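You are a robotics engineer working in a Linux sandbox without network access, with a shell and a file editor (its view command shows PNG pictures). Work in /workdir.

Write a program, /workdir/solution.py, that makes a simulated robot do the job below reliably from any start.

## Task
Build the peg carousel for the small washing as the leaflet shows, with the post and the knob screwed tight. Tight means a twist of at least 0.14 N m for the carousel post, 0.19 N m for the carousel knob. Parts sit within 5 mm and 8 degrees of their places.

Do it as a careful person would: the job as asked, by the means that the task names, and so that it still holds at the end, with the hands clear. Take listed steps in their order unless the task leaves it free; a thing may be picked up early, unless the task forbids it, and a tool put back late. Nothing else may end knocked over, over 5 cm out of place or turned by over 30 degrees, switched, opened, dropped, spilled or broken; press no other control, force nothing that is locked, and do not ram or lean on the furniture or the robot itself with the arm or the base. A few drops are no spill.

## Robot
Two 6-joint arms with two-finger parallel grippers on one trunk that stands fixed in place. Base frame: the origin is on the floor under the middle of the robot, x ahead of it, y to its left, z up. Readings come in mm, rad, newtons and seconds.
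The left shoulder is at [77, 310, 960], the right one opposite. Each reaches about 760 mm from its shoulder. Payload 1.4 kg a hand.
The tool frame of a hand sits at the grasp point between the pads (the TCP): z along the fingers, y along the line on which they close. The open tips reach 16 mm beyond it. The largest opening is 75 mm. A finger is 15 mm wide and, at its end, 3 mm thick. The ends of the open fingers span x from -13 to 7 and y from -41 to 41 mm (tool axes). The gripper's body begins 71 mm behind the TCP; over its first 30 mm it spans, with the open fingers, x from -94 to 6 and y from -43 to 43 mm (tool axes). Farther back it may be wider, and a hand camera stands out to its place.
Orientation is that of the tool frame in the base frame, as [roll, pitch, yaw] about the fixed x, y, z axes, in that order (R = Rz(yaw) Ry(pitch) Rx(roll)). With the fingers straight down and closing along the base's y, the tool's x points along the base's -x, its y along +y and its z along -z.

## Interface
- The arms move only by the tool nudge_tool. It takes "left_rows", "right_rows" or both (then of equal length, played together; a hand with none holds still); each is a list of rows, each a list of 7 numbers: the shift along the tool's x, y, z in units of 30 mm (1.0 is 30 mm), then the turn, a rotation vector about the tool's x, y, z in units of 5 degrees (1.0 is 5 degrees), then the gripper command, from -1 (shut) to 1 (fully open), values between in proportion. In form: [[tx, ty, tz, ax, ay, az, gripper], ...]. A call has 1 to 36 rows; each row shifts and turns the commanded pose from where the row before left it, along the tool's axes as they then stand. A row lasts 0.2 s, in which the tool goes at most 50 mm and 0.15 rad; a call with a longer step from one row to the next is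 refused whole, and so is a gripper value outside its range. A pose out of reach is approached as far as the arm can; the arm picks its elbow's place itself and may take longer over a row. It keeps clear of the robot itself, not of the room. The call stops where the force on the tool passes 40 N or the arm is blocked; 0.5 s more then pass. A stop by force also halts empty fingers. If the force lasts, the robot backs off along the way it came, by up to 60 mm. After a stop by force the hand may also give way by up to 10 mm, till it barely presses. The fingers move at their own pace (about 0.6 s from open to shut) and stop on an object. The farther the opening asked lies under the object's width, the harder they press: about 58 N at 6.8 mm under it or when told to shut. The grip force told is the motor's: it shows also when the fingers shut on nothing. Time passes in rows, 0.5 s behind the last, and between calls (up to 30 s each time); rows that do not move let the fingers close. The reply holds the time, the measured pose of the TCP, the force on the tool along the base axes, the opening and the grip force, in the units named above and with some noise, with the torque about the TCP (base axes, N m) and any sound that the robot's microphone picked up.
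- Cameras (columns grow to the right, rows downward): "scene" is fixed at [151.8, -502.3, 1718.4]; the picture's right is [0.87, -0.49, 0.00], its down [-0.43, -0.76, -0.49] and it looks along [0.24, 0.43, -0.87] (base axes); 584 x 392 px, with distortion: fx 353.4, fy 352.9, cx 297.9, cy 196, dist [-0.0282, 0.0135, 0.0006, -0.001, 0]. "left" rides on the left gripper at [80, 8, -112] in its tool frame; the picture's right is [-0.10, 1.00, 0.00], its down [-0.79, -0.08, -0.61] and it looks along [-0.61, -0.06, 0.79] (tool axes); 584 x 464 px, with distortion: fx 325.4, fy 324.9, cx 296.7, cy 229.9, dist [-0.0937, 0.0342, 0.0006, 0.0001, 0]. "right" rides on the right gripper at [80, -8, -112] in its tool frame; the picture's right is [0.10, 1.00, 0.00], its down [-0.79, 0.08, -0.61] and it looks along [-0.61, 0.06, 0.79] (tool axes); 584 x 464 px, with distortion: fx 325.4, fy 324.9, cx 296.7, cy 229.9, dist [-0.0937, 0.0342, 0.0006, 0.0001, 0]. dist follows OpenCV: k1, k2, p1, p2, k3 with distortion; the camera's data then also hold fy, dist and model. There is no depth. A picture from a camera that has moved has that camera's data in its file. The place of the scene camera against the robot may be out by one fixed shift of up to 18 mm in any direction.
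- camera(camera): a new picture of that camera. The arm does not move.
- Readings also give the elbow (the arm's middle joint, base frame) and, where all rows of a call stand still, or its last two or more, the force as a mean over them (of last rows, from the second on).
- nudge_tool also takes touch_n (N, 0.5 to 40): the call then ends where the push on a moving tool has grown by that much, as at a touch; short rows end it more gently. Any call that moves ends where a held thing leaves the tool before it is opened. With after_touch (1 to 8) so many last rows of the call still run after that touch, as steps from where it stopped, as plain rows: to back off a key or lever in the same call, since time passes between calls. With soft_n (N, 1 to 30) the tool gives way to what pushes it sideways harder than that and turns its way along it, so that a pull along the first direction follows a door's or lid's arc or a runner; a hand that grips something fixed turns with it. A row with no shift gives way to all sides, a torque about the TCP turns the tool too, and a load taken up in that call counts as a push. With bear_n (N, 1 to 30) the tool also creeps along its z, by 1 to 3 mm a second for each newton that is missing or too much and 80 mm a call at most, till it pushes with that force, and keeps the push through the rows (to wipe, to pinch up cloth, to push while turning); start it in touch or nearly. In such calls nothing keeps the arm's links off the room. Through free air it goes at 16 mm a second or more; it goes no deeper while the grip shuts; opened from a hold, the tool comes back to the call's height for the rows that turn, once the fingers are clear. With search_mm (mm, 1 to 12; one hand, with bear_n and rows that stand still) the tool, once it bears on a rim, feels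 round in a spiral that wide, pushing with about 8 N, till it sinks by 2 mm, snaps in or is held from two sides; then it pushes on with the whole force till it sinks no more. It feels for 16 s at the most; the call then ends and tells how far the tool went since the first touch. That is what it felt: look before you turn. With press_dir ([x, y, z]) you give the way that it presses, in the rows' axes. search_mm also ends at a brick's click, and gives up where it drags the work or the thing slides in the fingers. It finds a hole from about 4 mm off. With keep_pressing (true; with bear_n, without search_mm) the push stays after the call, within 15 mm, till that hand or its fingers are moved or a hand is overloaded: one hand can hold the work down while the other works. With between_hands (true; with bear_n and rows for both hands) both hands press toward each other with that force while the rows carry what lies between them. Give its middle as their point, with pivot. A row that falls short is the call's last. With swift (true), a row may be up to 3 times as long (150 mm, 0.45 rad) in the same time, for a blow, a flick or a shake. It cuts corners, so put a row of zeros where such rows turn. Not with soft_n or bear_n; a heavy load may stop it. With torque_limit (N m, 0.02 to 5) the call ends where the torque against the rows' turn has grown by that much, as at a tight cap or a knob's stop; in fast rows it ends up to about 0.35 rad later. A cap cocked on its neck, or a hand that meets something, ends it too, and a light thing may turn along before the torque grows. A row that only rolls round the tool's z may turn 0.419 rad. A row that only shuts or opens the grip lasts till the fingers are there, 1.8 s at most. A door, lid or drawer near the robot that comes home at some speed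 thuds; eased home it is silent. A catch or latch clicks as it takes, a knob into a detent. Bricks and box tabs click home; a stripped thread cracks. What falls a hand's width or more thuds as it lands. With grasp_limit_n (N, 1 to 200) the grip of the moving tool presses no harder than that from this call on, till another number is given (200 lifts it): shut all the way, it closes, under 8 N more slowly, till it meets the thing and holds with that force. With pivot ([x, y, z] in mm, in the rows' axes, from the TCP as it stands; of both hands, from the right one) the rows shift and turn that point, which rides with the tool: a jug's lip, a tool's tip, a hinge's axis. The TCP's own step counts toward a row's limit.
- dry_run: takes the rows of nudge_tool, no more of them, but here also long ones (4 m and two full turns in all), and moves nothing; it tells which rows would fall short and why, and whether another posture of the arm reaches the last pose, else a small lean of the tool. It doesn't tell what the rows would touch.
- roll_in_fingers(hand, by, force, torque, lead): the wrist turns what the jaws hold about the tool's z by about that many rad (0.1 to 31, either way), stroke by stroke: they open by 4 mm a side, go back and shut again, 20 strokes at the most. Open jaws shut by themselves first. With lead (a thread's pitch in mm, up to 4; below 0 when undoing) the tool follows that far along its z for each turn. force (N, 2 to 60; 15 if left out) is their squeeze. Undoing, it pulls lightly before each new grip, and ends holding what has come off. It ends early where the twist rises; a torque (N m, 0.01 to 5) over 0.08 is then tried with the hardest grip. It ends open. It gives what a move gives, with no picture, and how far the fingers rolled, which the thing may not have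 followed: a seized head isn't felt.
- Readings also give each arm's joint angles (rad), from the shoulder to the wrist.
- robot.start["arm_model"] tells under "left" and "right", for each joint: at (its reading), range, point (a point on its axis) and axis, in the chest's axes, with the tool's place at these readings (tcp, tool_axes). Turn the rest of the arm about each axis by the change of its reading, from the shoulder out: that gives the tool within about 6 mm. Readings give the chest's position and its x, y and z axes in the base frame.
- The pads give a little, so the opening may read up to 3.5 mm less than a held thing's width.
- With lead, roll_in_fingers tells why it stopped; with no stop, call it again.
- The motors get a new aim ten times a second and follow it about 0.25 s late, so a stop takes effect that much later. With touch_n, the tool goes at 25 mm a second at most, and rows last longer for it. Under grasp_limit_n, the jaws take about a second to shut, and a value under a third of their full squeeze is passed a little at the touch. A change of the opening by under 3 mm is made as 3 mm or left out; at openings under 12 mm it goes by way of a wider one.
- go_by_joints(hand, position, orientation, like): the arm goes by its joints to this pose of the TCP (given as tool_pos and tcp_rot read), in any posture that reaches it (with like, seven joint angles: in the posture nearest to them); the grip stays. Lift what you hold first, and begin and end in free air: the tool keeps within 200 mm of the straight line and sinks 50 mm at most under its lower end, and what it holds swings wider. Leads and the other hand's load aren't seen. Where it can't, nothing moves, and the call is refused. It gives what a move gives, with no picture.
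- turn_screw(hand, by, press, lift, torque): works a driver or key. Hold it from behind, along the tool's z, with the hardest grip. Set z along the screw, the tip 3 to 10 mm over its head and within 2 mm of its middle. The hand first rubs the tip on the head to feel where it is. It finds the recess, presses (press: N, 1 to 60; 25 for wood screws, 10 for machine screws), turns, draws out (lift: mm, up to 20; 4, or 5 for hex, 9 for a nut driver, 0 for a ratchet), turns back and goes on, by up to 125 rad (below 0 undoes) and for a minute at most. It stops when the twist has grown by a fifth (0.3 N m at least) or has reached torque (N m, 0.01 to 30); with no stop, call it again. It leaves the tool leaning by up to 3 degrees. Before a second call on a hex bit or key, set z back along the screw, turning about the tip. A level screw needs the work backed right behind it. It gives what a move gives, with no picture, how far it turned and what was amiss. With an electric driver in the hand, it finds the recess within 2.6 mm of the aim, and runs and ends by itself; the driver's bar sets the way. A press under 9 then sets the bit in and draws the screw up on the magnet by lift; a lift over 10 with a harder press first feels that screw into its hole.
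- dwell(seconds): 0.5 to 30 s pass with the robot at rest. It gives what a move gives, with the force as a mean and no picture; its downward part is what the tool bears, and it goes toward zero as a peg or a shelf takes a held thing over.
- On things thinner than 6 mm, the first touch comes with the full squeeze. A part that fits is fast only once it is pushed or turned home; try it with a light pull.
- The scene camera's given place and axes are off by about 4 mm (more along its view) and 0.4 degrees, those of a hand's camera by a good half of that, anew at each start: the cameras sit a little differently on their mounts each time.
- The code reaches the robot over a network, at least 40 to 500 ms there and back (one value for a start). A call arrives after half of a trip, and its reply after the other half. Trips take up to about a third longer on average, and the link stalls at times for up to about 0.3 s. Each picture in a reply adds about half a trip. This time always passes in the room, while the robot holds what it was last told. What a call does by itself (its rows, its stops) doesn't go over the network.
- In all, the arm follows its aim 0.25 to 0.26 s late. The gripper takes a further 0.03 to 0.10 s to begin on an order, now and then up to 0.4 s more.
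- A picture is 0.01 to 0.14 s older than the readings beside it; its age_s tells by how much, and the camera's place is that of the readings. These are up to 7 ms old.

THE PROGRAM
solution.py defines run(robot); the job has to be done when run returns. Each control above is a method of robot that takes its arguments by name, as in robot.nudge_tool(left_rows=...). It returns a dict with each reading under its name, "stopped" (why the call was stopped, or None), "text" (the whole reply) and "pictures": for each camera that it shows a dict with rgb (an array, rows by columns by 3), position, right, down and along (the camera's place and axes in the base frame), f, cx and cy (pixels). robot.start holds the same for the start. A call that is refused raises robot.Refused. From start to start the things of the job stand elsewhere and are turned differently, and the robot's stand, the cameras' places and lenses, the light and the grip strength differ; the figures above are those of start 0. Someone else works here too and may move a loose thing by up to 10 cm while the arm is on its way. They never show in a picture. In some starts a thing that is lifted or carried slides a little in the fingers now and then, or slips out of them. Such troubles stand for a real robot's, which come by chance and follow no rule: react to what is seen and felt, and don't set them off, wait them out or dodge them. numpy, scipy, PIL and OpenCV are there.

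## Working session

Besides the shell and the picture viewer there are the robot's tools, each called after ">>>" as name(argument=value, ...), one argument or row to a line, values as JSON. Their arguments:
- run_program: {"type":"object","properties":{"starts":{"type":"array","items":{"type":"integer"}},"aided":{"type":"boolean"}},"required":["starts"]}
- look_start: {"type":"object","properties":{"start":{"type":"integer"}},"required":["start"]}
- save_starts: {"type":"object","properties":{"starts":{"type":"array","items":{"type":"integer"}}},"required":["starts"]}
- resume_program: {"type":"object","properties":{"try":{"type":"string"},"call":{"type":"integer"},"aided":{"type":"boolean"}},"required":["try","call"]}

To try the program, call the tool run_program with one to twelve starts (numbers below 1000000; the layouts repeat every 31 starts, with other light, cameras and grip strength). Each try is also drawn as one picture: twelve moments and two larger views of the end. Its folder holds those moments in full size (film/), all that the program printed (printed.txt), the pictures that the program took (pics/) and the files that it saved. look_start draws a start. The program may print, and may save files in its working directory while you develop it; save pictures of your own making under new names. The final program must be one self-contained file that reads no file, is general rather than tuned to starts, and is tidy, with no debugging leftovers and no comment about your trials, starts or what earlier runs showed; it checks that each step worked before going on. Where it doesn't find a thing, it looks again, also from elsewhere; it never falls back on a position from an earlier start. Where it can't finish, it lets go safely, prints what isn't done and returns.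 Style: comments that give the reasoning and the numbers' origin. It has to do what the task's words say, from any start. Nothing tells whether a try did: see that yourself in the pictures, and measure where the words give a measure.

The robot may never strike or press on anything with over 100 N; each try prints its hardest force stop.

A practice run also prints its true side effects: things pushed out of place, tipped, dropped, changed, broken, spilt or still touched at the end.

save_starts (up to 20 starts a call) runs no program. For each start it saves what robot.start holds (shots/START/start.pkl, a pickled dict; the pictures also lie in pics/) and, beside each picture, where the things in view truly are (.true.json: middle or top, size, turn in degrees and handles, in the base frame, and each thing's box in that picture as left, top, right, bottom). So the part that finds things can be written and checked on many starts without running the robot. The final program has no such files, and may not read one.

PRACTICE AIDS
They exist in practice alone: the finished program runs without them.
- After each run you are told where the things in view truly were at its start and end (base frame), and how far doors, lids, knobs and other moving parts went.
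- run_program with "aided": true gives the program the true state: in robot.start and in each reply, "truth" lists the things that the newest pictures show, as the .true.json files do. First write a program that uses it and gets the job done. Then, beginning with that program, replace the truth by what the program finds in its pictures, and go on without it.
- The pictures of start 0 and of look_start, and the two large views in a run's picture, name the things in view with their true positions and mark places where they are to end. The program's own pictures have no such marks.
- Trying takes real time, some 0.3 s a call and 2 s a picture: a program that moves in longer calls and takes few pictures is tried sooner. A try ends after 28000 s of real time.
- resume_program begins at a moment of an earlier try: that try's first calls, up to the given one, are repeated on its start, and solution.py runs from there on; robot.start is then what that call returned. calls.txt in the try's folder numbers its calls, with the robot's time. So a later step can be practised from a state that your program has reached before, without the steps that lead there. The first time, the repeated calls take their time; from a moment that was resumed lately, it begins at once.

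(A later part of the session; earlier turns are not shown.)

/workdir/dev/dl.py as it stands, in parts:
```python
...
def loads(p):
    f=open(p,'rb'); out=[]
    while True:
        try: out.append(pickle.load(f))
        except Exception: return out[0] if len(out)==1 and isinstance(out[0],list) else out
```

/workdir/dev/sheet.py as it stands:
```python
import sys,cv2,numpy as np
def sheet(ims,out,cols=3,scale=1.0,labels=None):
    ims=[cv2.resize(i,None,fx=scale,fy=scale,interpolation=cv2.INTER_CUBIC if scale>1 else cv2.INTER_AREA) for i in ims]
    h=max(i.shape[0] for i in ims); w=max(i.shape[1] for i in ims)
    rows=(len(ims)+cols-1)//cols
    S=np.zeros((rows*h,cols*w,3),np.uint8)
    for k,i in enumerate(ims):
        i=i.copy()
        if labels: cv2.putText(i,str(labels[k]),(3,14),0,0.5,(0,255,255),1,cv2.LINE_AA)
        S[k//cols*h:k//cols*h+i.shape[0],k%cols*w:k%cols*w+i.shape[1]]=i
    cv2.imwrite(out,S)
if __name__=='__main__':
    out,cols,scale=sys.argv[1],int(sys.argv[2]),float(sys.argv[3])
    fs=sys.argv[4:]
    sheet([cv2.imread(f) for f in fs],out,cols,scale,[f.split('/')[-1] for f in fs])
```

```bash
cd /workdir/runs/037_start14; grep -v "plan \|find \|TEXT" log.txt | cut -c1-200 | sed -n '90,400p' | grep -v "missing\|^ \[" | head -90; cat printed.txt | tail -20 | cut -c1-300
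```

```text
[64 204s] look 26 left fing 0.96/0.0
[66 210s] look 27 left fing 0.96/0.0 dish 0.81/3.2 hub 0.85/1.1 disc 0.83/0.2 peg t 0.80/0.2 post 0.13/3.6 peg 0.90/0.2 peg 0.88/0.1 peg 0.90/0.1 peg 0.83(c0.6)/0.1 peg 0.91/0.0 peg 0.84/0.1
[68 218s] look 28 left fing 0.80/0.0
[71 232s] look 29 right fing 0.90/0.0 dish 0.80/0.7 foot 0.77/2.3 peg 0.82/0.5 post 0.41/0.2 peg 0.88/0.2 peg 0.90/0.0 peg t 0.54/0.0
[73 238s] look 30 right fing 0.91/0.0 dish 0.13/3.2
[75 244s] look 31 left fing 0.74/0.0 foot 0.88/2.8 arm 0.92/1.7 arm 0.92/0.2 arm 0.94/0.2 arm 0.92/0.1 arm t 0.63/0.1 arm 0.95/0.1 arm 0.91/0.1
[77 249s] look 32 left fing 0.78/0.0 arm 0.95/0.4 arm 0.93/0.1 arm 0.94/0.2 arm 0.92/0.1 arm 0.91/0.1 arm t 0.57/0.1 knob 0.87/0.1
[79 256s] look 33 left fing 0.71/0.0 foot 0.88/2.7 arm 0.94/0.4 arm 0.94/0.0 arm 0.93/0.1 arm 0.92/0.1 arm t 0.72/0.1
[81 262s] look 34 left fing 0.80/0.0 arm 0.93/2.2 arm 0.92/0.2 arm 0.94/0.2 arm 0.95/0.3 arm 0.93/0.2 arm t 0.82/0.1 arm 0.91/0.1 knob 0.91/0.1
[83 269s] look 35 left fing 0.82/0.0 foot 0.82/1.6 dish 0.29(c0.3)/2.5 arm 0.91/0.9 arm 0.90/0.2 arm t 0.57/0.3 arm 0.91/0.0 arm 0.89/0.0 post 0.38(c0.0)/4.7 peg 0.07(c0.0)/0.1 arm 0.82/0.0
[86 281s] look 36 left fing 0.96/0.0 dish 0.10(c0.0)/1.5 disc 0.24(c0.0)/2.3 peg t 0.21/3.1 peg 0.00/0.0 peg 0.02/0.4
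[88 288s] look 37 left fing 0.87/0.0 dish 0.10(c0.0)/1.5 disc 0.24(c0.0)/4.8 hub 0.08(c0.0)/1.2 foot 0.78/0.6 peg t 0.11/1.5 post 0.03(c0.0)/1.5 peg 0.08(c0.0)/0.1 peg 0.06(c0.0)/0.8 peg 0.05(c0.0)/1.
[90 296s] look 38 left fing 0.84/0.0 dish 0.08(c0.0)/1.4 arm 0.83/0.8 knob 0.80/0.5 arm 0.85/0.2 arm t 0.57/0.3
[92 302s] look 39 left fing 0.77/0.0 arm 0.89/1.1 arm 0.88/0.1 arm 0.93/0.2 arm 0.86/0.1 arm t 0.84/0.1 knob 0.84/0.1
[94 310s] look 40 left fing 0.87/0.0 foot 0.90/1.6 dish 0.21(c0.0)/1.3 hub 0.18(c0.0)/0.4 disc 0.19(c0.6)/0.3 post 0.15(c0.6)/0.9 peg 0.04(c0.0)/0.1 peg 0.07(c0.0)/0.0 peg 0.15(c0.0)/0.3 peg 0.08(c0.0
[97 323s] look 41 right fing 0.87/0.0 hub 0.12(c0.0)/1.5 dish 0.21(c0.0)/4.0 disc 0.13(c0.1)/4.3 foot 0.78/4.5 peg t 0.18/0.7 peg 0.15(c0.0)/0.1 peg 0.15(c0.0)/0.1 peg 0.09(c0.0)/0.1 peg 0.18(c0.0)/0.
[99 333s] look 42 right fing 0.84/0.0 dish 0.11(c0.0)/1.5 disc 0.11(c0.0)/3.4 hub 0.90/2.8 peg t 0.14/1.0 post 0.13(c0.0)/1.7
[101 343s] look 43 right fing 0.90/0.0 peg 0.86/2.6 peg t 0.23/1.3
[103 354s] look 44 right fing 0.91/0.0 foot 0.81/1.4 disc 0.11(c0.2)/0.1 peg t 0.07/1.2 post 0.06(c0.0)/0.6 peg 0.04(c0.0)/0.1 peg 0.10(c0.0)/0.0
[105 362s] look 45 right fing 0.86/0.0 hub 0.73/5.1 disc 0.26/0.2 peg t 0.19/1.0 peg 0.55/0.5 peg 0.22(c0.0)/0.3 peg 0.15(c0.0)/0.6
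[107 372s] look 46 right fing 0.91/0.0 peg t 0.17/1.4 peg 0.73/1.7 peg 0.76/0.8
[109 380s] look 47 right fing 0.89/0.0 dish 0.78/2.1 disc 0.13(c0.2)/0.6 hub 0.85/1.1 peg t 0.11/0.3 peg 0.67/0.2 peg 0.60/1.0 peg 0.66/0.6 peg 0.72/0.4 peg 0.83/0.4 post 0.11(c0.0)/1.4
[111 388s] look 48 right fing 0.83/0.0 hub 0.74/3.3 dish 0.69/0.5 disc 0.16(c0.3)/0.1 peg t 0.19/1.0 peg 0.50/0.5 peg 0.63/0.3 peg 0.64/0.3 peg 0.74/0.1 peg 0.64/0.1
[113 397s] look 49 right fing 0.76/0.0 dish 0.17/5.1 disc 0.07/4.2 peg 0.26(c0.4)/6.0 peg 0.19/6.8
[115 405s] look 50 right fing 0.91/0.0 dish 0.16/4.8 peg 0.25(c0.4)/6.6 peg 0.89/3.0
[117 416s] look 51 right fing 0.85/0.0 foot 0.83/4.3 post 0.10(c0.0)/6.6 peg t 0.16/0.9
[119 422s] look 52 right fing 0.90/0.0 foot 0.82/4.4 peg t 0.11/1.9 post 0.11(c0.0)/0.2
[121 429s] look 53 right fing 0.80/0.0 hub 0.12/0.8 dish 0.80/1.6 disc 0.16/2.0 peg 0.29/1.5 peg t 0.20/2.0 peg 0.13(c0.0)/0.1 peg 0.90/1.1 peg 0.32(c0.4)/1.2 peg 0.18(c0.0)/2.4 peg 0.12(c0.0)/0.3
[123 442s] look 54 right fing 0.77/0.0 hub 0.10/0.4 dish 0.73/1.9 disc 0.78/0.5 peg 0.76/0.3 peg t 0.07/0.8 peg 0.79/0.2 peg 0.12(c0.0)/2.4 peg 0.14(c0.0)/0.6 peg 0.81/0.5 post 0.13/0.5
[125 455s] look 55 right fing 0.90/0.0 dish 0.71/2.7 peg 0.73/1.2 peg 0.70(c0.5)/0.8 peg 0.51/0.6 peg t 0.19/1.7 peg 0.88/1.4
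[125 455s] turn [0.7  0.67 0.52 0.53 0.58 0.6  0.5  0.57 0.49 0.52 0.54 0.48]
[127 461s] look 56 left fing 0.89/0.0 disc 0.49/11.0 dish 0.63(c0.4)/10.3 peg t 0.16/0.9 peg 0.39(c0.3)/0.2 peg 0.44/1.4 peg 0.73/2.2 peg 0.69/0.2 peg 0.72/0.8
[127 461s] turn [1.43 1.26 1.14 1.15 1.18 1.3  1.19 1.32 1.09 1.12 1.16 1.07]
[129 467s] look 57 right fing 0.90/0.0 dish 0.97/1.2 peg t 0.28/3.9 peg 0.70/0.6 peg 0.74/0.8 peg 0.70/0.5 peg 0.67/0.4 peg 0.83/0.4
[129 467s] turn [2.17 1.87 1.56 1.64 1.62 1.78 1.64 1.89 1.65 1.57 1.61 1.82]
[131 471s] look 58 right fing 0.92/0.0 dish 0.96/1.4 peg t 0.11/3.0 peg 0.71/0.8 peg 0.58/0.4 peg 0.71/0.3 peg 0.90/0.1
[131 471s] turn [0.55 0.56 0.58 0.51 0.52 0.61 0.69 0.66 0.52 0.54 0.52 0.58]
[133 474s] look 59 left fing 0.91/0.0 dish 0.73/6.0 disc 0.48/0.4 peg t 0.20/1.4 peg 0.48(c0.5)/0.4 peg 0.37/0.6 peg 0.81/1.3 peg 0.32/0.3 peg 0.77(c0.6)/6.7 peg 0.52/0.2
[133 474s] turn [1.35 1.38 1.34 1.24 1.25 1.36 1.51 1.41 1.22 1.27 1.28 1.36]
[135 480s] look 60 right fing 0.91/0.0 dish 0.93/2.5 peg t 0.23/2.9 peg 0.85/1.1 peg 0.66/0.3 peg 0.64/5.2 peg 0.57/0.2 peg 0.84/0.9
[135 480s] turn [1.89 1.92 1.85 1.78 1.78 1.91 2.16 1.99 1.82 1.72 1.81 1.89]
[137 487s] look 61 right fing 0.76/0.0 dish 0.63/0.5 disc 0.55/0.7 peg 0.63/0.5 peg 0.51/0.8 peg 0.55/0.3 peg 0.62(c0.4)/0.2 peg t 0.24/0.2 peg 0.70/0.3
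[137 487s] turn [0.46 0.52 0.42 0.44 0.45 0.4  0.63 0.63 0.51 0.49 0.51 0.52]
[139 491s] look 62 left fing 0.90/0.0 disc 0.39/2.2 dish 0.67(c0.3)/7.2 peg t 0.20/0.7 peg 0.78/0.8 peg 0.51(c0.5)/0.1 peg 0.36(c0.2)/1.2 peg 0.41(c0.4)/0.2 peg 0.64/0.8
[139 491s] turn [0.96 0.97 0.9  0.93 0.91 0.9  1.15 1.12 0.98 0.94 0.93 0.93]
[141 497s] look 63 right fing 0.84/0.0 peg t 0.12/2.0 peg 0.69/2.4 peg 0.62/0.3 peg 0.57/0.6 peg 0.86/0.2 peg 0.88/0.2
[141 497s] turn [0.48 0.54 0.53 0.47 0.52 0.48 0.63 0.61 0.51 0.5  0.5  0.58]
[143 500s] look 64 left fing 0.85/0.0 dish 0.72/4.4 disc 0.45/0.3 peg t 0.21/0.2 peg 0.70(c0.5)/1.9 peg 0.55/0.7 peg 0.80/0.2 peg 0.82(c0.5)/0.4
[143 500s] turn [1.03 1.1  1.1  1.04 1.02 1.03 1.35 1.36 1.21 0.99 1.05 1.17]
[146 509s] look 65 right dish 0.32/1.8 disc 0.57/4.6 peg 0.51/0.3
[146 509s] TROUBLE the dish isn't where it was
[146 509s] ===== fitting the dish
[150 520s] look 66 right fing 0.90/0.0 dish 0.18/2.7 peg 0.24(c0.0)/1.4 peg 0.43/8.9 peg 0.16(c0.2)/3.9
[150 520s] look 67 right fing 0.90/0.0 dish 0.85/0.1 peg 0.22(c0.0)/3.2 peg 0.67/0.1 peg 0.26(c0.5)/2.3 peg 0.19(c0.0)/2.7
[152 531s] look 68 right fing 0.90/0.0 dish 0.69/3.8 peg 0.15(c0.0)/3.8 peg 0.47/1.6 peg 0.26(c0.1)/1.9 peg t 0.22/0.7
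[152 531s] turn [0.43 0.45 0.46 0.38 0.49 0.37 0.55 0.55 0.48 0.49 0.32 0.46]
[154 538s] look 69 left fing 0.86/0.0 disc 0.38/6.8 dish 0.47(c0.3)/4.5 peg t 0.23/1.8 peg 0.31(c0.0)/2.3 peg 0.37(c0.1)/5.3 peg 0.52/5.9 peg 0.50(c0.0)/0.5
[154 538s] turn [0.92 0.97 0.86 0.82 0.9  0.86 1.03 1.13 1.03 0.96 0.85 0.97]
[157 545s] look 70 right dish 0.57/3.9 disc 0.16/0.7
[157 545s] TROUBLE the dish isn't where it was
[157 545s] ===== fitting the dish
[161 560s] look 71 right fing 0.81/0.0 dish 0.73/2.0 disc 0.11/0.4 peg 0.13(c0.0)/1.2 peg 0.26(c0.0)/1.3 peg 0.20(c0.0)/0.9 peg t 0.09/2.3 peg 0.13/0.0
[161 560s] look 72 right fing 0.81/0.0 dish 0.73/0.2 disc 0.11/0.3 peg 0.13(c0.0)/1.4 peg 0.67/0.9 peg 0.25(c0.0)/1.1 peg 0.20(c0.0)/0.7 peg t 0.13/3.4 peg 0.15/0.1
[163 574s] look 73 right fing 0.88/0.1 dish 0.68/2.0 disc 0.12/0.1 peg t 0.19/3.1 peg 0.19(c0.0)/0.9 peg 0.28(c0.0)/0.3 peg 0.20(c0.0)/0.7 post 0.22/1.2 peg 0.71/0.7 peg 0.44/1.0
[165 586s] look 74 right fing 0.91/0.1 dish 0.71/2.9 disc 0.06/0.1 peg 0.24(c0.0)/1.2 peg 0.17(c0.0)/1.3 peg 0.18(c0.0)/2.2 peg t 0.15/2.0 peg 0.73/0.5 post 0.25(c0.2)/1.1 peg 0.51/0.8
[167 598s] look 75 right fing 0.88/0.0 dish 0.84/2.4 peg t 0.18/2.5 peg 0.54/1.2 peg 0.57/3.2 peg 0.69/0.5 peg 0.66/0.7 peg 0.20(c0.1)/1.5 peg 0.64/0.6 post 0.27(c0.0)/0.2
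[169 609s] look 76 right fing 0.77/0.0 dish 0.80/5.0 disc 0.21/0.9 peg 0.61/0.7 peg 0.60/0.4 peg 0.62/0.3 peg 0.71/0.3 peg 0.54/0.1 peg 0.64/1.1 peg t 0.17/0.2
[171 621s] look 77 right fing 0.90/0.0 dish 0.57/0.1 disc 0.30/0.2 peg 0.48(c0.6)/1.6 peg 0.49/2.8 peg 0.47(c0.6)/1.7 peg t 0.43/0.8 peg 0.47/1.2 peg 0.31(c0.5)/1.6
[171 621s] turn [0.29 0.32 0.29 0.36 0.38 0.35 0.46 0.28 0.3  0.3  0.3  0.41]
[173 628s] look 78 left fing 0.92/0.0 disc 0.50/22.4 dish 0.76(c0.1)/8.1 peg t 0.23/9.1 peg 0.61(c0.5)/12.9 peg 0.57(c0.3)/14.0 peg 0.54/16.1 peg 0.69/11.7
[173 628s] turn [0.72 0.7  0.76 0.83 0.88 0.77 0.87 0.73 0.76 0.77 0.68 0.88]
[175 633s] look 79 right fing 0.85/0.0 peg t 0.27/2.7 peg 0.73/1.8 peg 0.51/0.5 peg 0.72(c0.6)/0.6 peg 0.65/0.8 peg 0.24/1.5 peg 0.69/0.3
[175 633s] turn [1.22 1.25 1.23 1.29 1.28 1.45 1.56 1.3  1.18 1.22 1.13 1.34]
[177 639s] look 80 right fing 0.91/0.0 dish 0.75/1.2 disc 0.61/0.7 peg 0.61/2.1 peg 0.62/0.8 peg 0.76/1.4 peg 0.60/0.4 peg t 0.20/0.3 peg 0.69/0.2
[177 639s] turn [0.53 0.41 0.39 0.48 0.45 0.51 0.66 0.65 0.55 0.43 0.53 0.54]
[179 643s] look 81 left fing 0.91/0.0 disc 0.60/2.5 dish 0.71(c0.0)/1.8 peg t 0.31/2.7 peg 0.47(c0.5)/1.9 peg 0.52(c0.6)/1.5 peg 0.61/0.3 peg 0.45(c0.6)/0.4 peg 0.36(c0.3)/0.3
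[179 643s] turn [1.04 0.96 0.89 1.   0.98 1.1  1.27 1.22 1.08 0.94 0.98 1.  ]
[181 649s] look 82 right fing 0.81/0.0 dish 0.83/0.2 peg t 0.19/0.3 peg 0.66/0.6 peg 0.41/0.7 peg 0.63/0.2 peg 0.63/0.3 peg 0.64/0.3 peg 0.78/0.2
[181 649s] turn [0.54 0.57 0.54 0.46 0.51 0.65 0.66 0.57 0.47 0.45 0.4  0.51]
[183 652s] look 83 left fing 0.89/0.0 dish 0.73/4.3 disc 0.59/0.8 peg t 0.18/1.1 peg 0.53(c0.6)/0.4 peg 0.52(c0.6)/0.3 peg 0.53/0.1 peg 0.50/0.0 peg 0.47/0.3
[183 652s] turn [0.9  1.01 0.99 0.87 0.95 1.14 1.17 1.09 0.94 0.9  0.77 0.93]
[185 658s] look 84 right fing 0.91/0.0 dish 0.77/2.7 peg 0.66/1.3 peg 0.59/0.3 peg 0.47/0.6 peg 0.69/0.2 peg t 0.16/0.8 peg 0.72/0.3
[185 658s] turn [0.51 0.52 0.52 0.46 0.46 0.61 0.73 0.73 0.58 0.46 0.52 0.57]
[187 660s] look 85 left fing 0.90/0.0 dish 0.71(c0.6)/1.1 disc 0.55/0.6 peg t 0.16/0.9 peg 0.52/0.2 peg 0.40(c0.5)/0.4 peg 0.49/0.1 peg 0.39/0.2 peg 0.61/0.3
[187 660s] turn [1.15 1.14 1.15 1.15 1.13 1.28 1.36 1.36 1.28 1.13 1.18 1.19]
[189 665s] look 86 right fing 0.90/0.0 peg t 0.28/4.8 peg 0.61/1.3 peg 0.81/0.9 peg 0.72/0.5 peg 0.72/0.5 peg 0.88/0.4 peg 0.04/0.1
[189 665s] turn [1.66 1.7  1.64 1.63 1.58 1.96 2.09 2.08 1.87 1.62 1.67 1.64]
[192 673s] look 87 right dish 0.18/6.2 peg 0.29(c0.2)/1.7 peg 0.09/7.3
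[192 673s] TROUBLE the dish isn't where it was
[192 673s] ===== fitting the dish
fitting the dish: the dish isn't where it was
fitting the dish: the dish isn't where it was
fitting the dish: the dish isn't where it was
fitting the dish: no dish is to be found where a hand can take it
fitting the dish: no dish is to be found where a hand can take it
fitting the dish: no dish is to be found where a hand can take it
EXC prog.Trouble: cap
Not done: fitting the dish and all after it.
2130s real, 1505s robot, fitted 0
```

View /workdir/runs/037_start14/film.png

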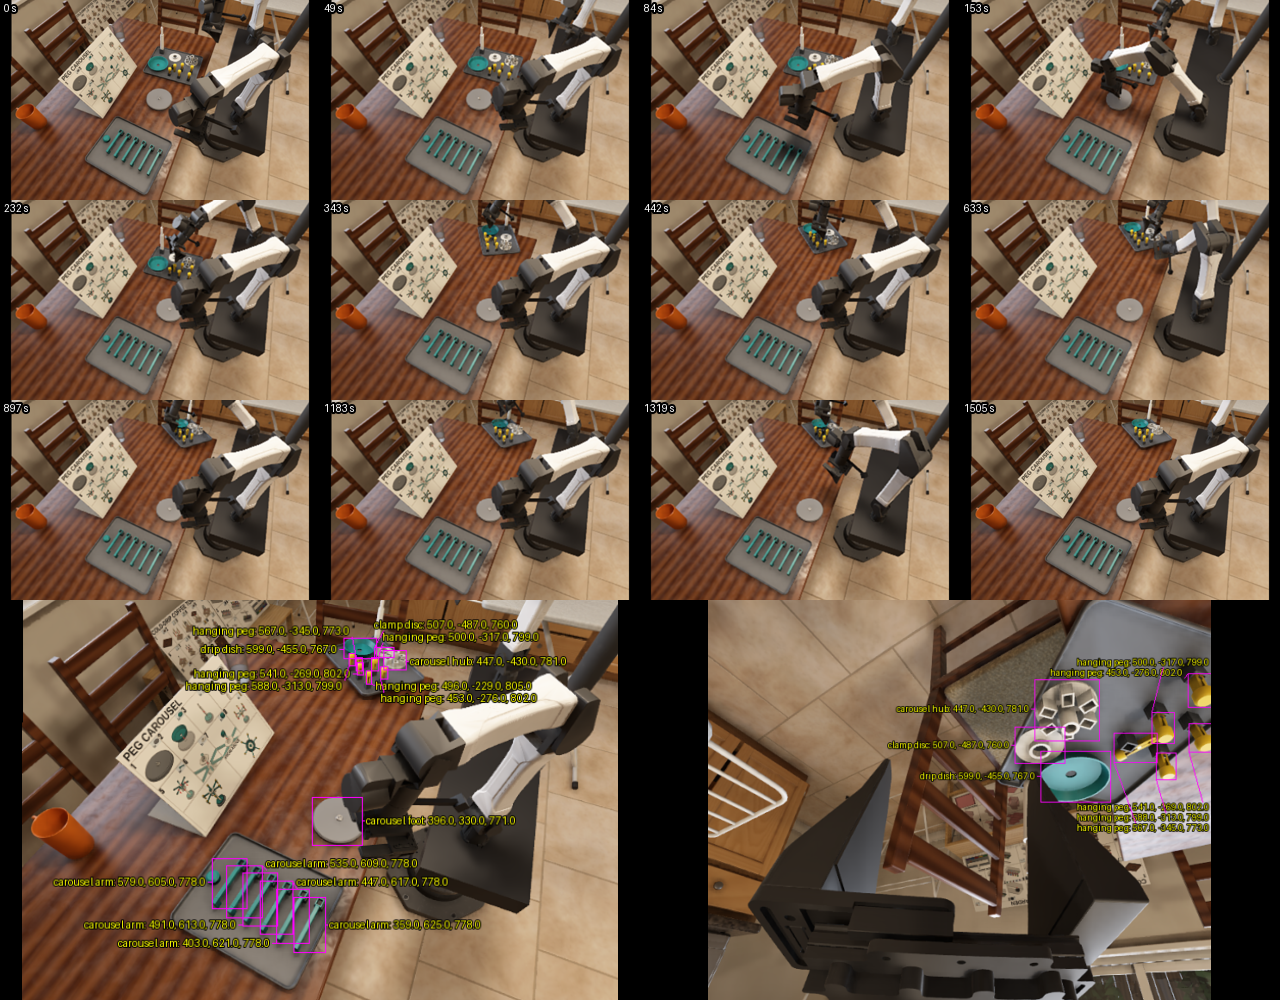

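```bash
cd /workdir/dev; cat > t34.py <<'EOF'
import sys
from dl import *
from hz import *
run='/workdir/runs/'+sys.argv[1]
tape=loads(run+'/tape.pkl')
last={}
for i,c in enumerate(tape):
    r=c[2]
    if not isinstance(r,dict): continue
    for t in r.get('truth',[]) or []:
        n=t.get('name'); 
        if not any(k in n for k in sys.argv[2].split(',')): continue
        p=np.array(t.get('middle',t.get('top')))
        if n not in last or np.linalg.norm(p-last[n])>3:
            print(i,c[0],round(r.get('time_s',0)),n,p,t.get('size'),t.get('turn'))
            last[n]=p
EOF
python3 t34.py 037_start14 post,dish 2>&1 | head -30; grep -n "post" /workdir/runs/037_start14/log.txt | grep "find" | head -20 | cut -c1-250
```

```text
Traceback (most recent call last):
  File "/workdir/dev/t34.py", line 8, in <module>
    r=c[2]
      ~^^^
KeyError: 2
98:[11 33s] find post [40 61] 0.28/1.0/90 0.38/0.9/90
99:[11 33s] find post [67 38] 0.26/1.0/90 0.23/1.0/90
100:[11 33s] find post [18 24] 0.39/0.9/90 0.39/0.7/90
101:[11 33s] find post [153  32] 0.40/0.8/90 0.19/0.8/90
102:[11 33s] find post [116  44] 0.21/1.0/90 0.28/1.0/90
103:[11 33s] find post [23 16] 0.41/0.7/90 0.40/0.7/90
104:[11 33s] find post [97 27] 0.24/1.0/90 0.16/1.0/90
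114:[13 42s] find post [108  32] 0.41/0.7/90 0.16/0.8/90
115:[13 42s] find post [88 33] 0.31/1.0/90 0.23/0.9/90
116:[13 42s] find post [40 16] 0.24/0.8/90 0.18/0.9/90
117:[13 42s] find post [34 20] 0.27/0.8/90 0.28/0.9/90
118:[13 42s] find post [45 33] 0.22/0.8/90 0.00/1.0/90
123:[17 52s] find post [125  96] 0.45/0.9/90 0.46/0.9/90
124:[17 52s] find post [133  96] 0.46/0.9/90 0.45/0.9/90
125:[17 52s] find post [220  91] 0.26/1.0/0 0.44/1.0/90 0.35/1.0/90
126:[17 52s] find post [180  39] 0.33/0.9/90 0.29/0.9/90
127:[17 52s] find post [50 16] 0.69/0.8/90 0.70/0.9/90
128:[17 52s] find post [178  44] 0.33/0.9/90 0.27/0.9/90
129:[17 52s] find post [58 17] 0.32/0.8/90 0.66/0.9/90
133:[19 59s] find post [64 59] 0.43/1.0/90 0.47/1.0/90
```

```bash
cd /workdir/dev; cat src/e_finder.py
```

```text
# ---------------------------------------------------------------------------- finding things

KIT = {"dish": 1, "arm": 6, "knob": 1, "peg": 6, "hub": 1, "disc": 1, "foot": 1, "post": 1}  # the surest to find first
# The ways a part rests on a flat floor, each with the yaws in which it looks different.
ROUND, HALVES = [0], (range(0, 180, 6), range(180, 360, 6))
RESTS = {kind: [(np.eye(4), ROUND)] for kind in ("dish", "knob", "disc", "foot")}
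RESTS["hub"] = [(np.eye(4), range(0, 60, 6))]
# An arm lies with its eye on a rest, with its eye on the floor, or on either side.
RESTS["arm"] = list(itertools.product([np.eye(4), at(-48.5) @ turn(y=10.4) @ at(48.5)]
                                      + [at(z=6.8) @ turn(y=-1.8) @ turn(x=side) for side in (-90, 90)], HALVES))
RESTS["peg"] = [(np.eye(4), range(0, 180, 30))] + [
    (at(z=half) @ turn(y=90 - (10.5 - half) * 1.15) @ turn(z=roll), range(0, 360, 12)) for half, roll in ((6.5, 0), (4.9, 90))]
RESTS["post"] = [(np.eye(4), ROUND)] + [(at(z=11) @ turn(y=90), yaws) for yaws in HALVES]
TRAYS = {"arm tray": ("arm", ARM_RESTS), "peg tray": ("peg", PEG_HOLDERS)}
YAW_SIGMA = {"arm": 5, "hub": 5, "peg": 20}  # the other parts are round


class Finder:
    """Searches one picture of a hand camera for the things that the world doesn't know."""
    CELL = 16  # px of the halved picture: so far a shape can be shifted and still look the same

    def __init__(self, world, picture, side, openings, least_share):
        self.world, self.picture, self.side, self.openings = world, picture, side, openings
        self.least_share = least_share  # of a thing has to show; where much is hidden, a wrong pose may fit as well
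        self.small = picture.halved()
        self.hints = []  # places where something may be that has to be seen from nearer or from another side

    def known(self):
        return [t for t in self.world.things if t.kind in KIT and not t.doubted]

    def prepare(self, kind):
        """Maps of the kind's colour and of edges, kept to where the table isn't hidden by the hands or by known parts."""
        small = self.small
        small.pose = self.world.tool(self.side) @ self.world.mount(self.side)
        height, width = small.rgb.shape[:2]
        points = small.on_level(np.stack(np.meshgrid(np.arange(width), np.arange(height)), -1), TRAY_Z)
        bodies = self.world.bodies(self.side, self.openings, [t for t in self.world.things if t not in self.known()])
        free = np.zeros((height, width), np.float32)
        free.flat[unhidden(apply(inv(small.pose), points), bodies)] = 1
        self.tints = np.pad(small.colour_map(SHAPES[kind].colour) * free, small.PAD)[None]
        self.edges = small.edge_maps() * np.pad(cv2.dilate(free, np.ones((3, 3))), small.PAD)

    def matches(self, kind, pixel, reach):
        """For each way to rest, the best (score, pixel, pose) of a part whose middle shows within reach of a pixel."""
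        shape, small, found = SHAPES[kind], self.small, []

        def resting(u, yaw):
            spot = small.on_level(u, TRAY_Z + middle[2])[0]
            return at(*small.on_level(u, self.world.floor(spot, kind) + middle[2])[0], yaw) @ at(*-middle) @ rest

        for rest, yaws in RESTS[kind]:
            middle, best = apply(rest, shape.middle), (0,)
            frame = inv(small.pose) @ resting(pixel, 0) @ inv(rest) @ at(*middle)
            for yaw in yaws:
                T = frame @ at(yaw=yaw) @ at(*-middle) @ rest
                u = small.pixels(apply(T, shape.core))
                share = small.shifted_mean(self.tints, np.zeros(len(u), int), u, reach)
                if share.max() > 0.45:
                    points, tangents = shape.own_edges(inv(T)[:3, 3], 100)
                    u, normals, _ = small.edge_pixels(apply(T, points), tangents @ T[:3, :3].T)
                    scores = small.shifted_mean(self.edges, small.bins(normals), u, reach) * share
                    shift = np.array(np.unravel_index(scores.argmax(), scores.shape))[::-1] - reach
                    best = max(best, (scores.max(), pixel + shift, yaw), key=lambda b: b[0])
            if best[0] > 0.2:
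                found.append((*best[:2], resting(*best[1:])))
        return found

    def guesses(self, kind):
        """The matches of all cells that hold some of the kind's colour and are near enough to tell, the best first."""
        small, reach, found = self.small, self.CELL, []
        for y, x in itertools.product(*(range(reach, n + reach, 2 * reach) for n in small.rgb.shape[:2])):
            around = self.tints[0, y + small.PAD - 2 * reach:, x + small.PAD - 2 * reach:][:4 * reach, :4 * reach]
            if np.linalg.norm(small.on_level((x, y), TRAY_Z)[0] - small.pose[:3, 3]) < 620 and around.sum() > 12:
                found += self.matches(kind, np.array([x, y]), reach)
        return sorted(found, key=lambda f: -f[0])

    def trial(self, kind, T):
        """Adds a thing at about T and fits it. Its direction from the camera is known better than its place."""
        world, middle = self.world, SHAPES[kind].middle
        A = adjoint(inv(T) @ at(*apply(T, middle)))
        lies = tilt_of(T) > 45
        noise = spread([100, 100, 1 if lies else 0.15], [2 * lies + 0.2] * 2 + [5 if lies else YAW_SIGMA.get(kind, 0.01)])
        thing = world.add(kind, T, A @ noise @ A.T)
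        X, rates = world.in_camera(self.side, thing)
        rates = self.picture.pixel_rates(apply(X, middle)) @ X[:3, :3] @ np.c_[np.eye(3), -skew(middle)] @ rates
        world.update(lambda: (np.zeros(2), rates), np.eye(2) / 3 ** 2, np.zeros(2))  # to 3 px
        others = world.bodies(self.side, self.openings, [t for t in world.things if t is thing or t.doubted])
        if kind == "peg" and not lies and not world.one("peg tray"):
            others.append((SLEEVE, X))
        return thing, world.fit(self.picture, self.side, thing, others)

    def merit(self, kind, T):
        """The quality of the fit near T, 0 if it's of another colour; and how much of it is in the open."""
        thing, fit = self.trial(kind, T)
        self.world.remove(thing)
        hands = self.world.bodies(self.side, self.openings, self.world.things)
        in_view = len(seen_edges(self.picture, thing.shape, fit.pose(), hands)[0]) / max(fit.count, 1)
        return fit.quality * (fit.colour > 0.5 and fit.share() > 0.35), fit.share() * in_view

    def find(self, kind):
        """Adds new things of a kind one by one, as each makes the camera's pose surer for the next."""
        world, core, done = self.world, SHAPES[kind].core, []

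        def taken(T):
            return any(np.mean(t.shape.distance(apply(inv(world.place(t)) @ T, core)) < 3) > 0.25 for t in self.known())

        if len(world.all(kind, doubted=False)) == KIT[kind]:
            return
        self.prepare(kind)
        for _, pixel, _ in self.guesses(kind):
            if len(world.all(kind, doubted=False)) == KIT[kind] or len(done) > KIT[kind] + 5:
                return
            if any(np.linalg.norm(pixel - u) < 5 for u in done):
                continue
            tried = [(*self.merit(kind, T), T) for _, _, T in self.matches(kind, pixel, 5) if not taken(T)]
            if not tried:
                continue
            done.append(pixel)
            note("find", kind, pixel, " ".join("%.2f/%.1f/%.0f" % (m, s, tilt_of(T)) for m, s, T in tried))
            merit, share, T = max(tried, key=lambda t: t[0] - 0.03 * (tilt_of(t[2]) > 5))  # most parts stand upright
            middle = apply(T, SHAPES[kind].middle)
            farthest = 560 if kind in UNMISTAKABLE else 460 if self.known() else 330  # the first find sets the camera's tilt
            sure = merit > 0.66 and np.linalg.norm(middle - self.small.pose[:3, 3]) < farthest
            if kind == "arm":  # its long bar matches in any pose, so the best one has to stand out
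                rival = max((m for m, _, other in tried if np.linalg.norm(rotvec(T[:3, :3].T @ other[:3, :3])) > 0.5), default=0)
                sure = sure and merit > max(0.77, rival + 0.06)
            if not sure or share < self.least_share:
                self.hints += [middle] if merit > 0.5 else []
            else:
                thing, fit = self.trial(kind, T)
                world.accept(fit)
                if len(world.all(kind)) > KIT[kind]:
                    world.remove(min(world.all(kind, doubted=True), key=lambda t: apart(t.T, thing.T)))
                self.prepare(kind)

    def find_tray(self, name):
        """Finds a tray by the parts that stand in its places; where several poses suit them, by its own edges."""
        world, (kind, places) = self.world, TRAYS[name]
        standing = [t for t in world.all(kind) if tilt_of(t.T) < 5]
        if world.one(name) or len(standing) < 4:
            return
        real, nominal = np.array([t.T[:2, 3] for t in standing]), np.array([T[:2, 3] for T in places])
        poses = {}
        for yaw, spot, place in itertools.product(range(0, 360, 4), real, nominal):
            gaps = cdist(real - spot, (nominal - place) @ at(yaw=yaw)[:2, :2].T)
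            pairs = np.argwhere(gaps < 12)
            if len(pairs) >= 4:
                a, b = real[pairs[:, 0]] @ [1, 1j], nominal[pairs[:, 1]] @ [1, 1j]
                turning = np.exp(1j * np.angle(np.vdot(b - b.mean(), a - a.mean())))
                middle = a.mean() - turning * b.mean()
                T = at(middle.real, middle.imag, TRAY_Z, np.angle(turning) / DEG)
                poses[pairs.tobytes()] = T, len(pairs)
        best = (0,)
        most = max((count for _, count in poses.values()), default=0)
        for T, count in (p for p in poses.values() if p[1] == most):
            on_it = sum((np.abs(apply(inv(T), t.T[:3, 3])[:2]) < (130, 165)).all() for t in self.known())
            if kind == "peg" or sum(abs(wrap(yaw_of(t.T) - yaw_of(T))) < 20 for t in standing) >= 4:
                tray = self.add_tray(name, T, standing[0])
                fit = world.fit(self.picture, self.side, tray, world.bodies(self.side, self.openings, [tray]))
                world.remove(tray)
                note("tray", name, T[:2, 3], yaw_of(T), count, on_it, fit.quality)
                best = max(best, (fit.quality + 0.1 * on_it, fit.quality, T), key=lambda b: b[0])
        if best[0] and best[1] > 0.3:
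            tray = self.add_tray(name, best[2], standing[0])
            self.holster()
            world.see(self.picture, self.side, self.openings, [tray])

    def holster(self):
        """A peg that stands at a holder is in it, which tells its turn."""
        world, tray = self.world, self.world.one("peg tray")
        for peg, place in itertools.product(world.all("peg", turn_known=False) if tray else (), PEG_HOLDERS):
            if not peg.lies() and apart(peg.T, tray.T @ place) < 8:
                world.seat(peg, tray, place, spread([0.6, 0.6, 0.1], [1.5, 1.5, 3]))
                peg.turn_known = True

    def add_tray(self, name, T, beside):
        tray = self.world.add(name, T, np.zeros((6, 6)))
        self.world.seat(tray, beside, inv(beside.T) @ T, np.zeros((6, 6)))
        rates = np.diag([1.0, 1, 0, 0, 0, 0]) @ self.world.place_rates(tray)  # it shares the part's level error only
        self.world.redefine(tray, T, rates, spread([2.5, 2.5, 0.1], [0.05, 0.05, 1.5]))
        return tray

    def find_post(self):
        """The post is too plain for the search in cells, so it is tried in its holder first."""
        tray = self.world.one("peg tray")
        if tray and not self.world.one("post"):
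            post = self.world.add("post", tray.T @ POST_HOLDER, np.zeros((6, 6)))
            self.world.seat(post, tray, POST_HOLDER, spread([1, 1, 0.1], [1.2, 1.2, 0.01]))
            self.world.see(self.picture, self.side, self.openings, [post])
            post.doubted = not post.sight

    def find_all(self):
        for kind in KIT:
            if kind == "post":
                for name in TRAYS:
                    self.find_tray(name)
                self.find_post()
            if kind != "post" or self.world.one("post"):
                self.find(kind)
        self.holster()
```

```bash
cd /workdir/dev; cat hz.py; cat t23.py; cat rp.py; grep -n "find post\|look \(8\|9\|10\|11\) " /workdir/runs/037_start14/log.txt | sed -n '18,50p' | cut -c1-200
```

```text
"""dev harness: call counting, checkpoints, logs"""
import os, traceback
from dl import *
class Counted:
    def __init__(s,robot,n=0): s.rb=robot; s.start=robot.start; s.Refused=robot.Refused; s.n=n; s.truth=robot.start.get('truth'); s.pics=0; s.t=robot.start.get('time_s',0)
    def __getattr__(s,name):
        f=getattr(s.rb,name)
        def g(**k):
            s.n+=1
            try: r=f(**k)
            except s.Refused as e: tape(name,k,str(e)); raise
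            tape(name,k,r)
            if r.get('truth'): s.truth=r['truth']
            if name=='camera': s.pics+=1
            s.t=r.get('time_s',s.t)
            extra=[l for l in r.get('text','').split('\n') if l and not l.startswith(('left_','right_','time_s','chest','truth','left joints','right joints'))]
            if name!='camera' and (extra or r.get('stopped')): log('TEXT',extra,'| stopped' if r.get('stopped') else '')
            return r
        return g
TAPE=[None]
def tape(name,k,r):
    if TAPE[0] is False: return
    if TAPE[0] is None:
        TAPE[0]=open('tape.pkl','wb'); pickle.dump(RB[0].start,TAPE[0]); open('prog_used.py','w').write(open(prog.__file__).read())
    if isinstance(r,dict):
        r=dict(r); r['pictures']={c:dict(p,rgb=cv2.imencode('.png',p['rgb'])[1]) for c,p in (r.get('pictures') or {}).items()} if name=='camera' else {}
    pickle.dump((name,k,r),TAPE[0]); TAPE[0].flush()
LOG=[None]; RB=[None]; LOOKS=[]
def log(*a):
    if LOG[0] is None: LOG[0]=open('log.txt','w')
    print('[%d %.0fs]'%(RB[0].n,RB[0].t) if RB[0] else '',*a,file=LOG[0],flush=True)
def say(*a): log(*a); print(*a)
_fit=World.fit; _see=World.see; FITS=[]
def fit(s,picture,side,thing,others,*a,**k):
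    f=_fit(s,picture,side,thing,others,*a,**k)
    if f.count>=12: FITS.append('%s%s %.2f%s/%.1f'%((thing.kind[:5] if thing else 'fing'),'*' if thing and thing.holder else '',f.quality,'' if f.colour>.6 else '(c%.1f)'%f.colour,np.linalg.norm(f.step[:3])))
    return f
def see(s,picture,side,openings,*a,**k):
    FITS.clear(); r=_see(s,picture,side,openings,*a,**k)
    if RB[0]:
        log('look',len(LOOKS),side,' '.join(FITS)); back=inv(s.tool(side)@s.mount(side))
        LOOKS.append(dict(pic=RB[0].pics,side=side,open=dict(openings),tools={h:back@s.tool(h) for h in BASES},things=[(t.kind,back@s.place(t)) for t in s.things],lens=(picture.focal,picture.centre,picture.dist)))
        TAPE[0] is False or (cv2.imwrite('look%03d.png'%(len(LOOKS)-1),picture.rgb[...,::-1]),pickle.dump(LOOKS[-1],open('looks.pkl','ab')))
    return r
World.fit=fit; World.see=see
def checkpoint(obj,name):
    rig=getattr(obj,'rig',obj); rb=rig.robot; rig.robot=None
    pickle.dump((obj,rb.n),open('ck_%s.pkl'%name,'wb')); rig.robot=rb; log('CHECKPOINT',name,rb.n)
def begin(robot,ck=None):
    if ck:
        obj,n=pickle.load(open(ck,'rb')); RB[0]=Counted(robot,n); rig=getattr(obj,'rig',obj); rig.robot=RB[0]
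        for t in rig.world.things: t.shape=SHAPES[t.kind]
        for h in rig.hands.values(): h.__dict__.setdefault('sure',False)
        return obj
    RB[0]=Counted(robot); return RB[0]
def compare(world,kinds=None):
    out=[]
    for k,T,t in truth_poses(RB[0].truth or []):
        if kinds and k not in kinds or not world.all(k): continue
        c=lambda th:apply(world.place(th),(th.shape.low+th.shape.high)/2)
        th=min(world.all(k),key=lambda th:np.linalg.norm(c(th)-t['centre']))
        out.append('%s %s tilt %s yaw %s d%s'%(k,np.array(t['centre']),t['tilt'],t['yaw'],(c(th)-t['centre']).round(1)))
    return '; '.join(out)
_arr=Hand.arrive
def arrive(s,T,*a,**k):
    q=s.joints(T); r=_arr(s,T,*a,**k)
    log('arrive',s.side,(q/DEG).round(0),s.way,((q-s.world.joints[s.side])/DEG).round(2),'miss',(s.tool()[:3,3]-T[:3,3]).round(1)); return r
Hand.arrive=arrive
def st(h): return '%s p%s op %.1f F%s M%s'%(h.side,h.tool()[:3,3].round(1),h.reading('opening'),h.reading('contact_force'),h.reading('ft_torque'))
def deg(s): return (s*[1,1,1,1/DEG,1/DEG,1/DEG]).round(2)

TROUBLES=[]
def _note(*a):
    if a[0]=='TROUBLE': TROUBLES.append(a)
    log(*[np.round(x,2) if isinstance(x,(np.ndarray,float)) else x for x in a])
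prog.note=_note
def listing(W):
    TP=truth_poses(RB[0].truth or []); out=[]
    for th in W.things:
        c=apply(W.place(th),(th.shape.low+th.shape.high)/2); m=[(np.linalg.norm(c-t['centre']),t) for k,T,t in TP if k==th.kind]
        n=th.kind+('?' if th.doubted else '')+('' if tilt_of(th.T)<3 else '(%.0f)'%tilt_of(th.T))
        if m: d,tt=min(m,key=lambda x:x[0]); out.append('%s:%.0f%s'%(n,d,'' if abs(tt['tilt']-tilt_of(th.T))<5 else '!T'))
        else: out.append(n)
    return ' '.join(out)
def full(robot,stop=None,ck=None,most=5,tmax=2300):
    M=begin(robot,ck) if ck else Builder(begin(robot)); W=M.world; t0=time.time()
    sv=Builder.survey; ns=Builder.next_step
    def survey(s):
        if ck: return
        sv(s); log('SURVEY',listing(W))
        if stop=='survey': raise Trouble('stop')
    last=[None]
    def next_step(s):
        if len(TROUBLES)>most or RB[0].t>tmax: raise Trouble('cap')
        r=ns(s); key=(r and r[0],sum(t.fitted for t in W.things))
        if key!=last[0] and not any(h.held for h in s.hands.values()):
            last[0]=key; checkpoint(s,'%02d%s'%(key[1],'t' if r and 'tight' in r[0] else '' if 'foot' in s.done else 'f'))
            if stop and r and stop in r[0]: raise Trouble('stop')
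        return r
    Builder.survey=survey; Builder.next_step=next_step
    try: M.build()
    except Exception:
        log(traceback.format_exc()); say('EXC',traceback.format_exc().split('\n')[-2][-150:])
    Builder.next_step=ns
    log(listing(W)); checkpoint(M,'end')
    try: M.finish()
    except Exception: log(traceback.format_exc()); say('EXC finish')
    say('%.0fs real, %.0fs robot, fitted %d'%(time.time()-t0,RB[0].t,sum(t.fitted for t in W.things)))
from dl import *
import glob
run=glob.glob('/workdir/runs/%s*'%sys.argv[1])[0]; T=loads(run+'/tape.pkl'); side=sys.argv[2]; a,b=int(sys.argv[3]),int(sys.argv[4]); L=float(sys.argv[5]) if len(sys.argv)>5 else 0
P0=None
for i in range(a,b+1):
    n,k,r=T[i]
    if not isinstance(r,dict) or side+'_tool_pos' not in r or n=='camera': print(i,n); continue
    P=read_pose(r,side); q=joints_for(side,P)
    if P0 is None: P0=P; q0=q; loc=apply(inv(P0),P0[:3,3]-L*UP)
    s=''
    if n=='go_by_joints':
        C=pose(Rotation.from_euler('xyz',k['orientation']).as_matrix(),k['position']); s='cmd %s %s'%((apply(C,loc)-apply(P0,loc)).round(1),((joints_for(side,C)-q0)/DEG).round(1))
    print(i,n[:5],(apply(P,loc)-apply(P0,loc)).round(1),((q-q0)/DEG).round(1),r[side+'_contact_force'],s,'STOP' if r['stopped'] else '')
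"""replay(run, n): runs the program snapshot of a run offline up to call n and returns the Builder"""
import sys,glob,importlib.util,os,pickle
def replay(run,n,current=False):
    d=glob.glob('/workdir/runs/%s*'%run)[0]
    if not current:
        spec=importlib.util.spec_from_file_location('prog',d+'/prog_used.py'); m=importlib.util.module_from_spec(spec); sys.modules['prog']=m; spec.loader.exec_module(m)
    import hz,cv2
    ck='/tmp/rp_%s_%d.pkl'%(os.path.basename(d),n)
    T=hz.loads(d+'/tape.pkl'); hz.TAPE[0]=False; hz.LOG[0]=open('/tmp/rp_log.txt','w')
    class Stop(BaseException): pass
    class Fake:
        class Refused(Exception): pass
        start=T[0]; i=0; limit=n
        def __getattr__(s,name):
            def g(**k):
                if s.i>=s.limit: raise Stop
                s.i+=1; nm,kk,r=T[s.i]; assert nm==name,(s.i,nm,name)
                if isinstance(r,str): raise s.Refused(r)
                return dict(r,pictures={c:dict(p,rgb=cv2.imdecode(p['rgb'],1)) for c,p in r['pictures'].items()})
            return g
    fake=Fake()
    if os.path.exists(ck) and not current:
        M=pickle.load(open(ck,'rb')); fake.i=n; M.rig.robot=hz.RB[0]=hz.Counted(fake,n)
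        for t in M.world.things: t.shape=hz.SHAPES[t.kind]
    else:
        M=hz.Builder(hz.begin(fake))
        try: M.build()
        except Stop: pass
        rb=M.rig.robot; M.rig.robot=None; pickle.dump(M,open(ck,'wb')); M.rig.robot=rb
    fake.limit=10**9; M.tape=T
    return M
127:[17 52s] find post [50 16] 0.69/0.8/90 0.70/0.9/90
128:[17 52s] find post [178  44] 0.33/0.9/90 0.27/0.9/90
129:[17 52s] find post [58 17] 0.32/0.8/90 0.66/0.9/90
132:[19 59s] look 9 right fing 0.82/0.0 dish 0.75/3.1 foot 0.83/1.1 disc 0.89/0.5 peg t 0.77/0.9 peg 0.77/0.4 peg 0.82/0.2 peg 0.75/0.2 peg 0.80/0.2 peg 0.78/0.1 peg 0.58/0.1
133:[19 59s] find post [64 59] 0.43/1.0/90 0.47/1.0/90
134:[19 59s] find post [47 48] 0.23/0.9/90 0.26/1.0/90
135:[19 59s] find post [70 63] 0.37/1.0/90 0.43/1.0/90
136:[19 59s] find post [221  95] 0.48/1.0/90 0.49/0.9/90
137:[19 59s] find post [ 9 32] 0.38/0.8/90 0.41/0.8/90
138:[19 59s] find post [25 31] 0.36/0.8/0 0.41/1.0/90 0.43/1.0/90
139:[19 59s] find post [59 14] 0.31/1.0/90 0.24/0.8/90
141:[21 66s] look 10 right fing 0.93/0.0 dish 0.69/2.0 hub 0.82/0.8 foot 0.84/1.0 disc 0.74/0.3 peg 0.73/0.3 peg 0.79/0.2 peg 0.72/0.1 peg 0.77/0.1 peg 0.73/0.3
142:[21 66s] find post [86 48] 0.42/1.0/90 0.44/1.0/90
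143:[21 66s] find post [176  94] 0.00/1.0/90 0.00/1.0/90
144:[21 66s] find post [185  95] 0.00/1.0/90 0.00/1.0/90
145:[21 66s] find post [135  84] 0.32/1.0/90 0.35/1.0/90
146:[21 66s] find post [48 36] 0.38/0.9/90 0.37/0.9/90
147:[21 66s] find post [152  88] 0.42/1.0/90 0.00/1.0/90
148:[21 66s] find post [183  35] 0.61/1.0/90 0.77/0.9/90
150:[24 79s] look 11 left fing 0.85/4.1 dish 0.71/27.1 foot 0.76/5.4 peg t 0.88/1.4 peg 0.89/0.3 post 0.10/2.9 peg 0.81/0.3
201:[54 169s] find post [78 81] 0.21/0.8/0 0.41/1.0/90 0.40/1.0/90
202:[54 169s] find post [85 64] 0.21/0.9/0 0.43/1.0/90 0.42/1.0/90
203:[54 169s] find post [192  32] 0.27/1.0/0 0.19/0.9/90 0.38/0.8/90
204:[54 169s] find post [212  42] 0.20/1.0/0 0.39/0.8/90 0.36/0.9/90
205:[54 169s] find post [45 96] 0.40/0.6/90 0.35/0.7/90
206:[54 169s] find post [72 96] 0.30/0.7/0 0.44/1.0/90 0.34/1.0/90
207:[54 169s] find post [130 150] 0.00/1.0/90 0.00/1.0/90
210:[58 185s] find post [183 120] 0.35/0.5/90 0.54/0.5/90
211:[58 185s] find post [142 103] 0.22/0.8/90 0.29/0.9/90
212:[58 185s] find post [63 97] 0.51/0.9/90 0.41/0.8/90
213:[58 185s] find post [239  83] 0.38/0.8/90 0.39/0.8/90
214:[58 185s] find post [265 119] 0.55/1.0/90 0.57/0.8/90
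215:[58 185s] find post [252 123] 0.57/1.0/90 0.48/1.0/90
```

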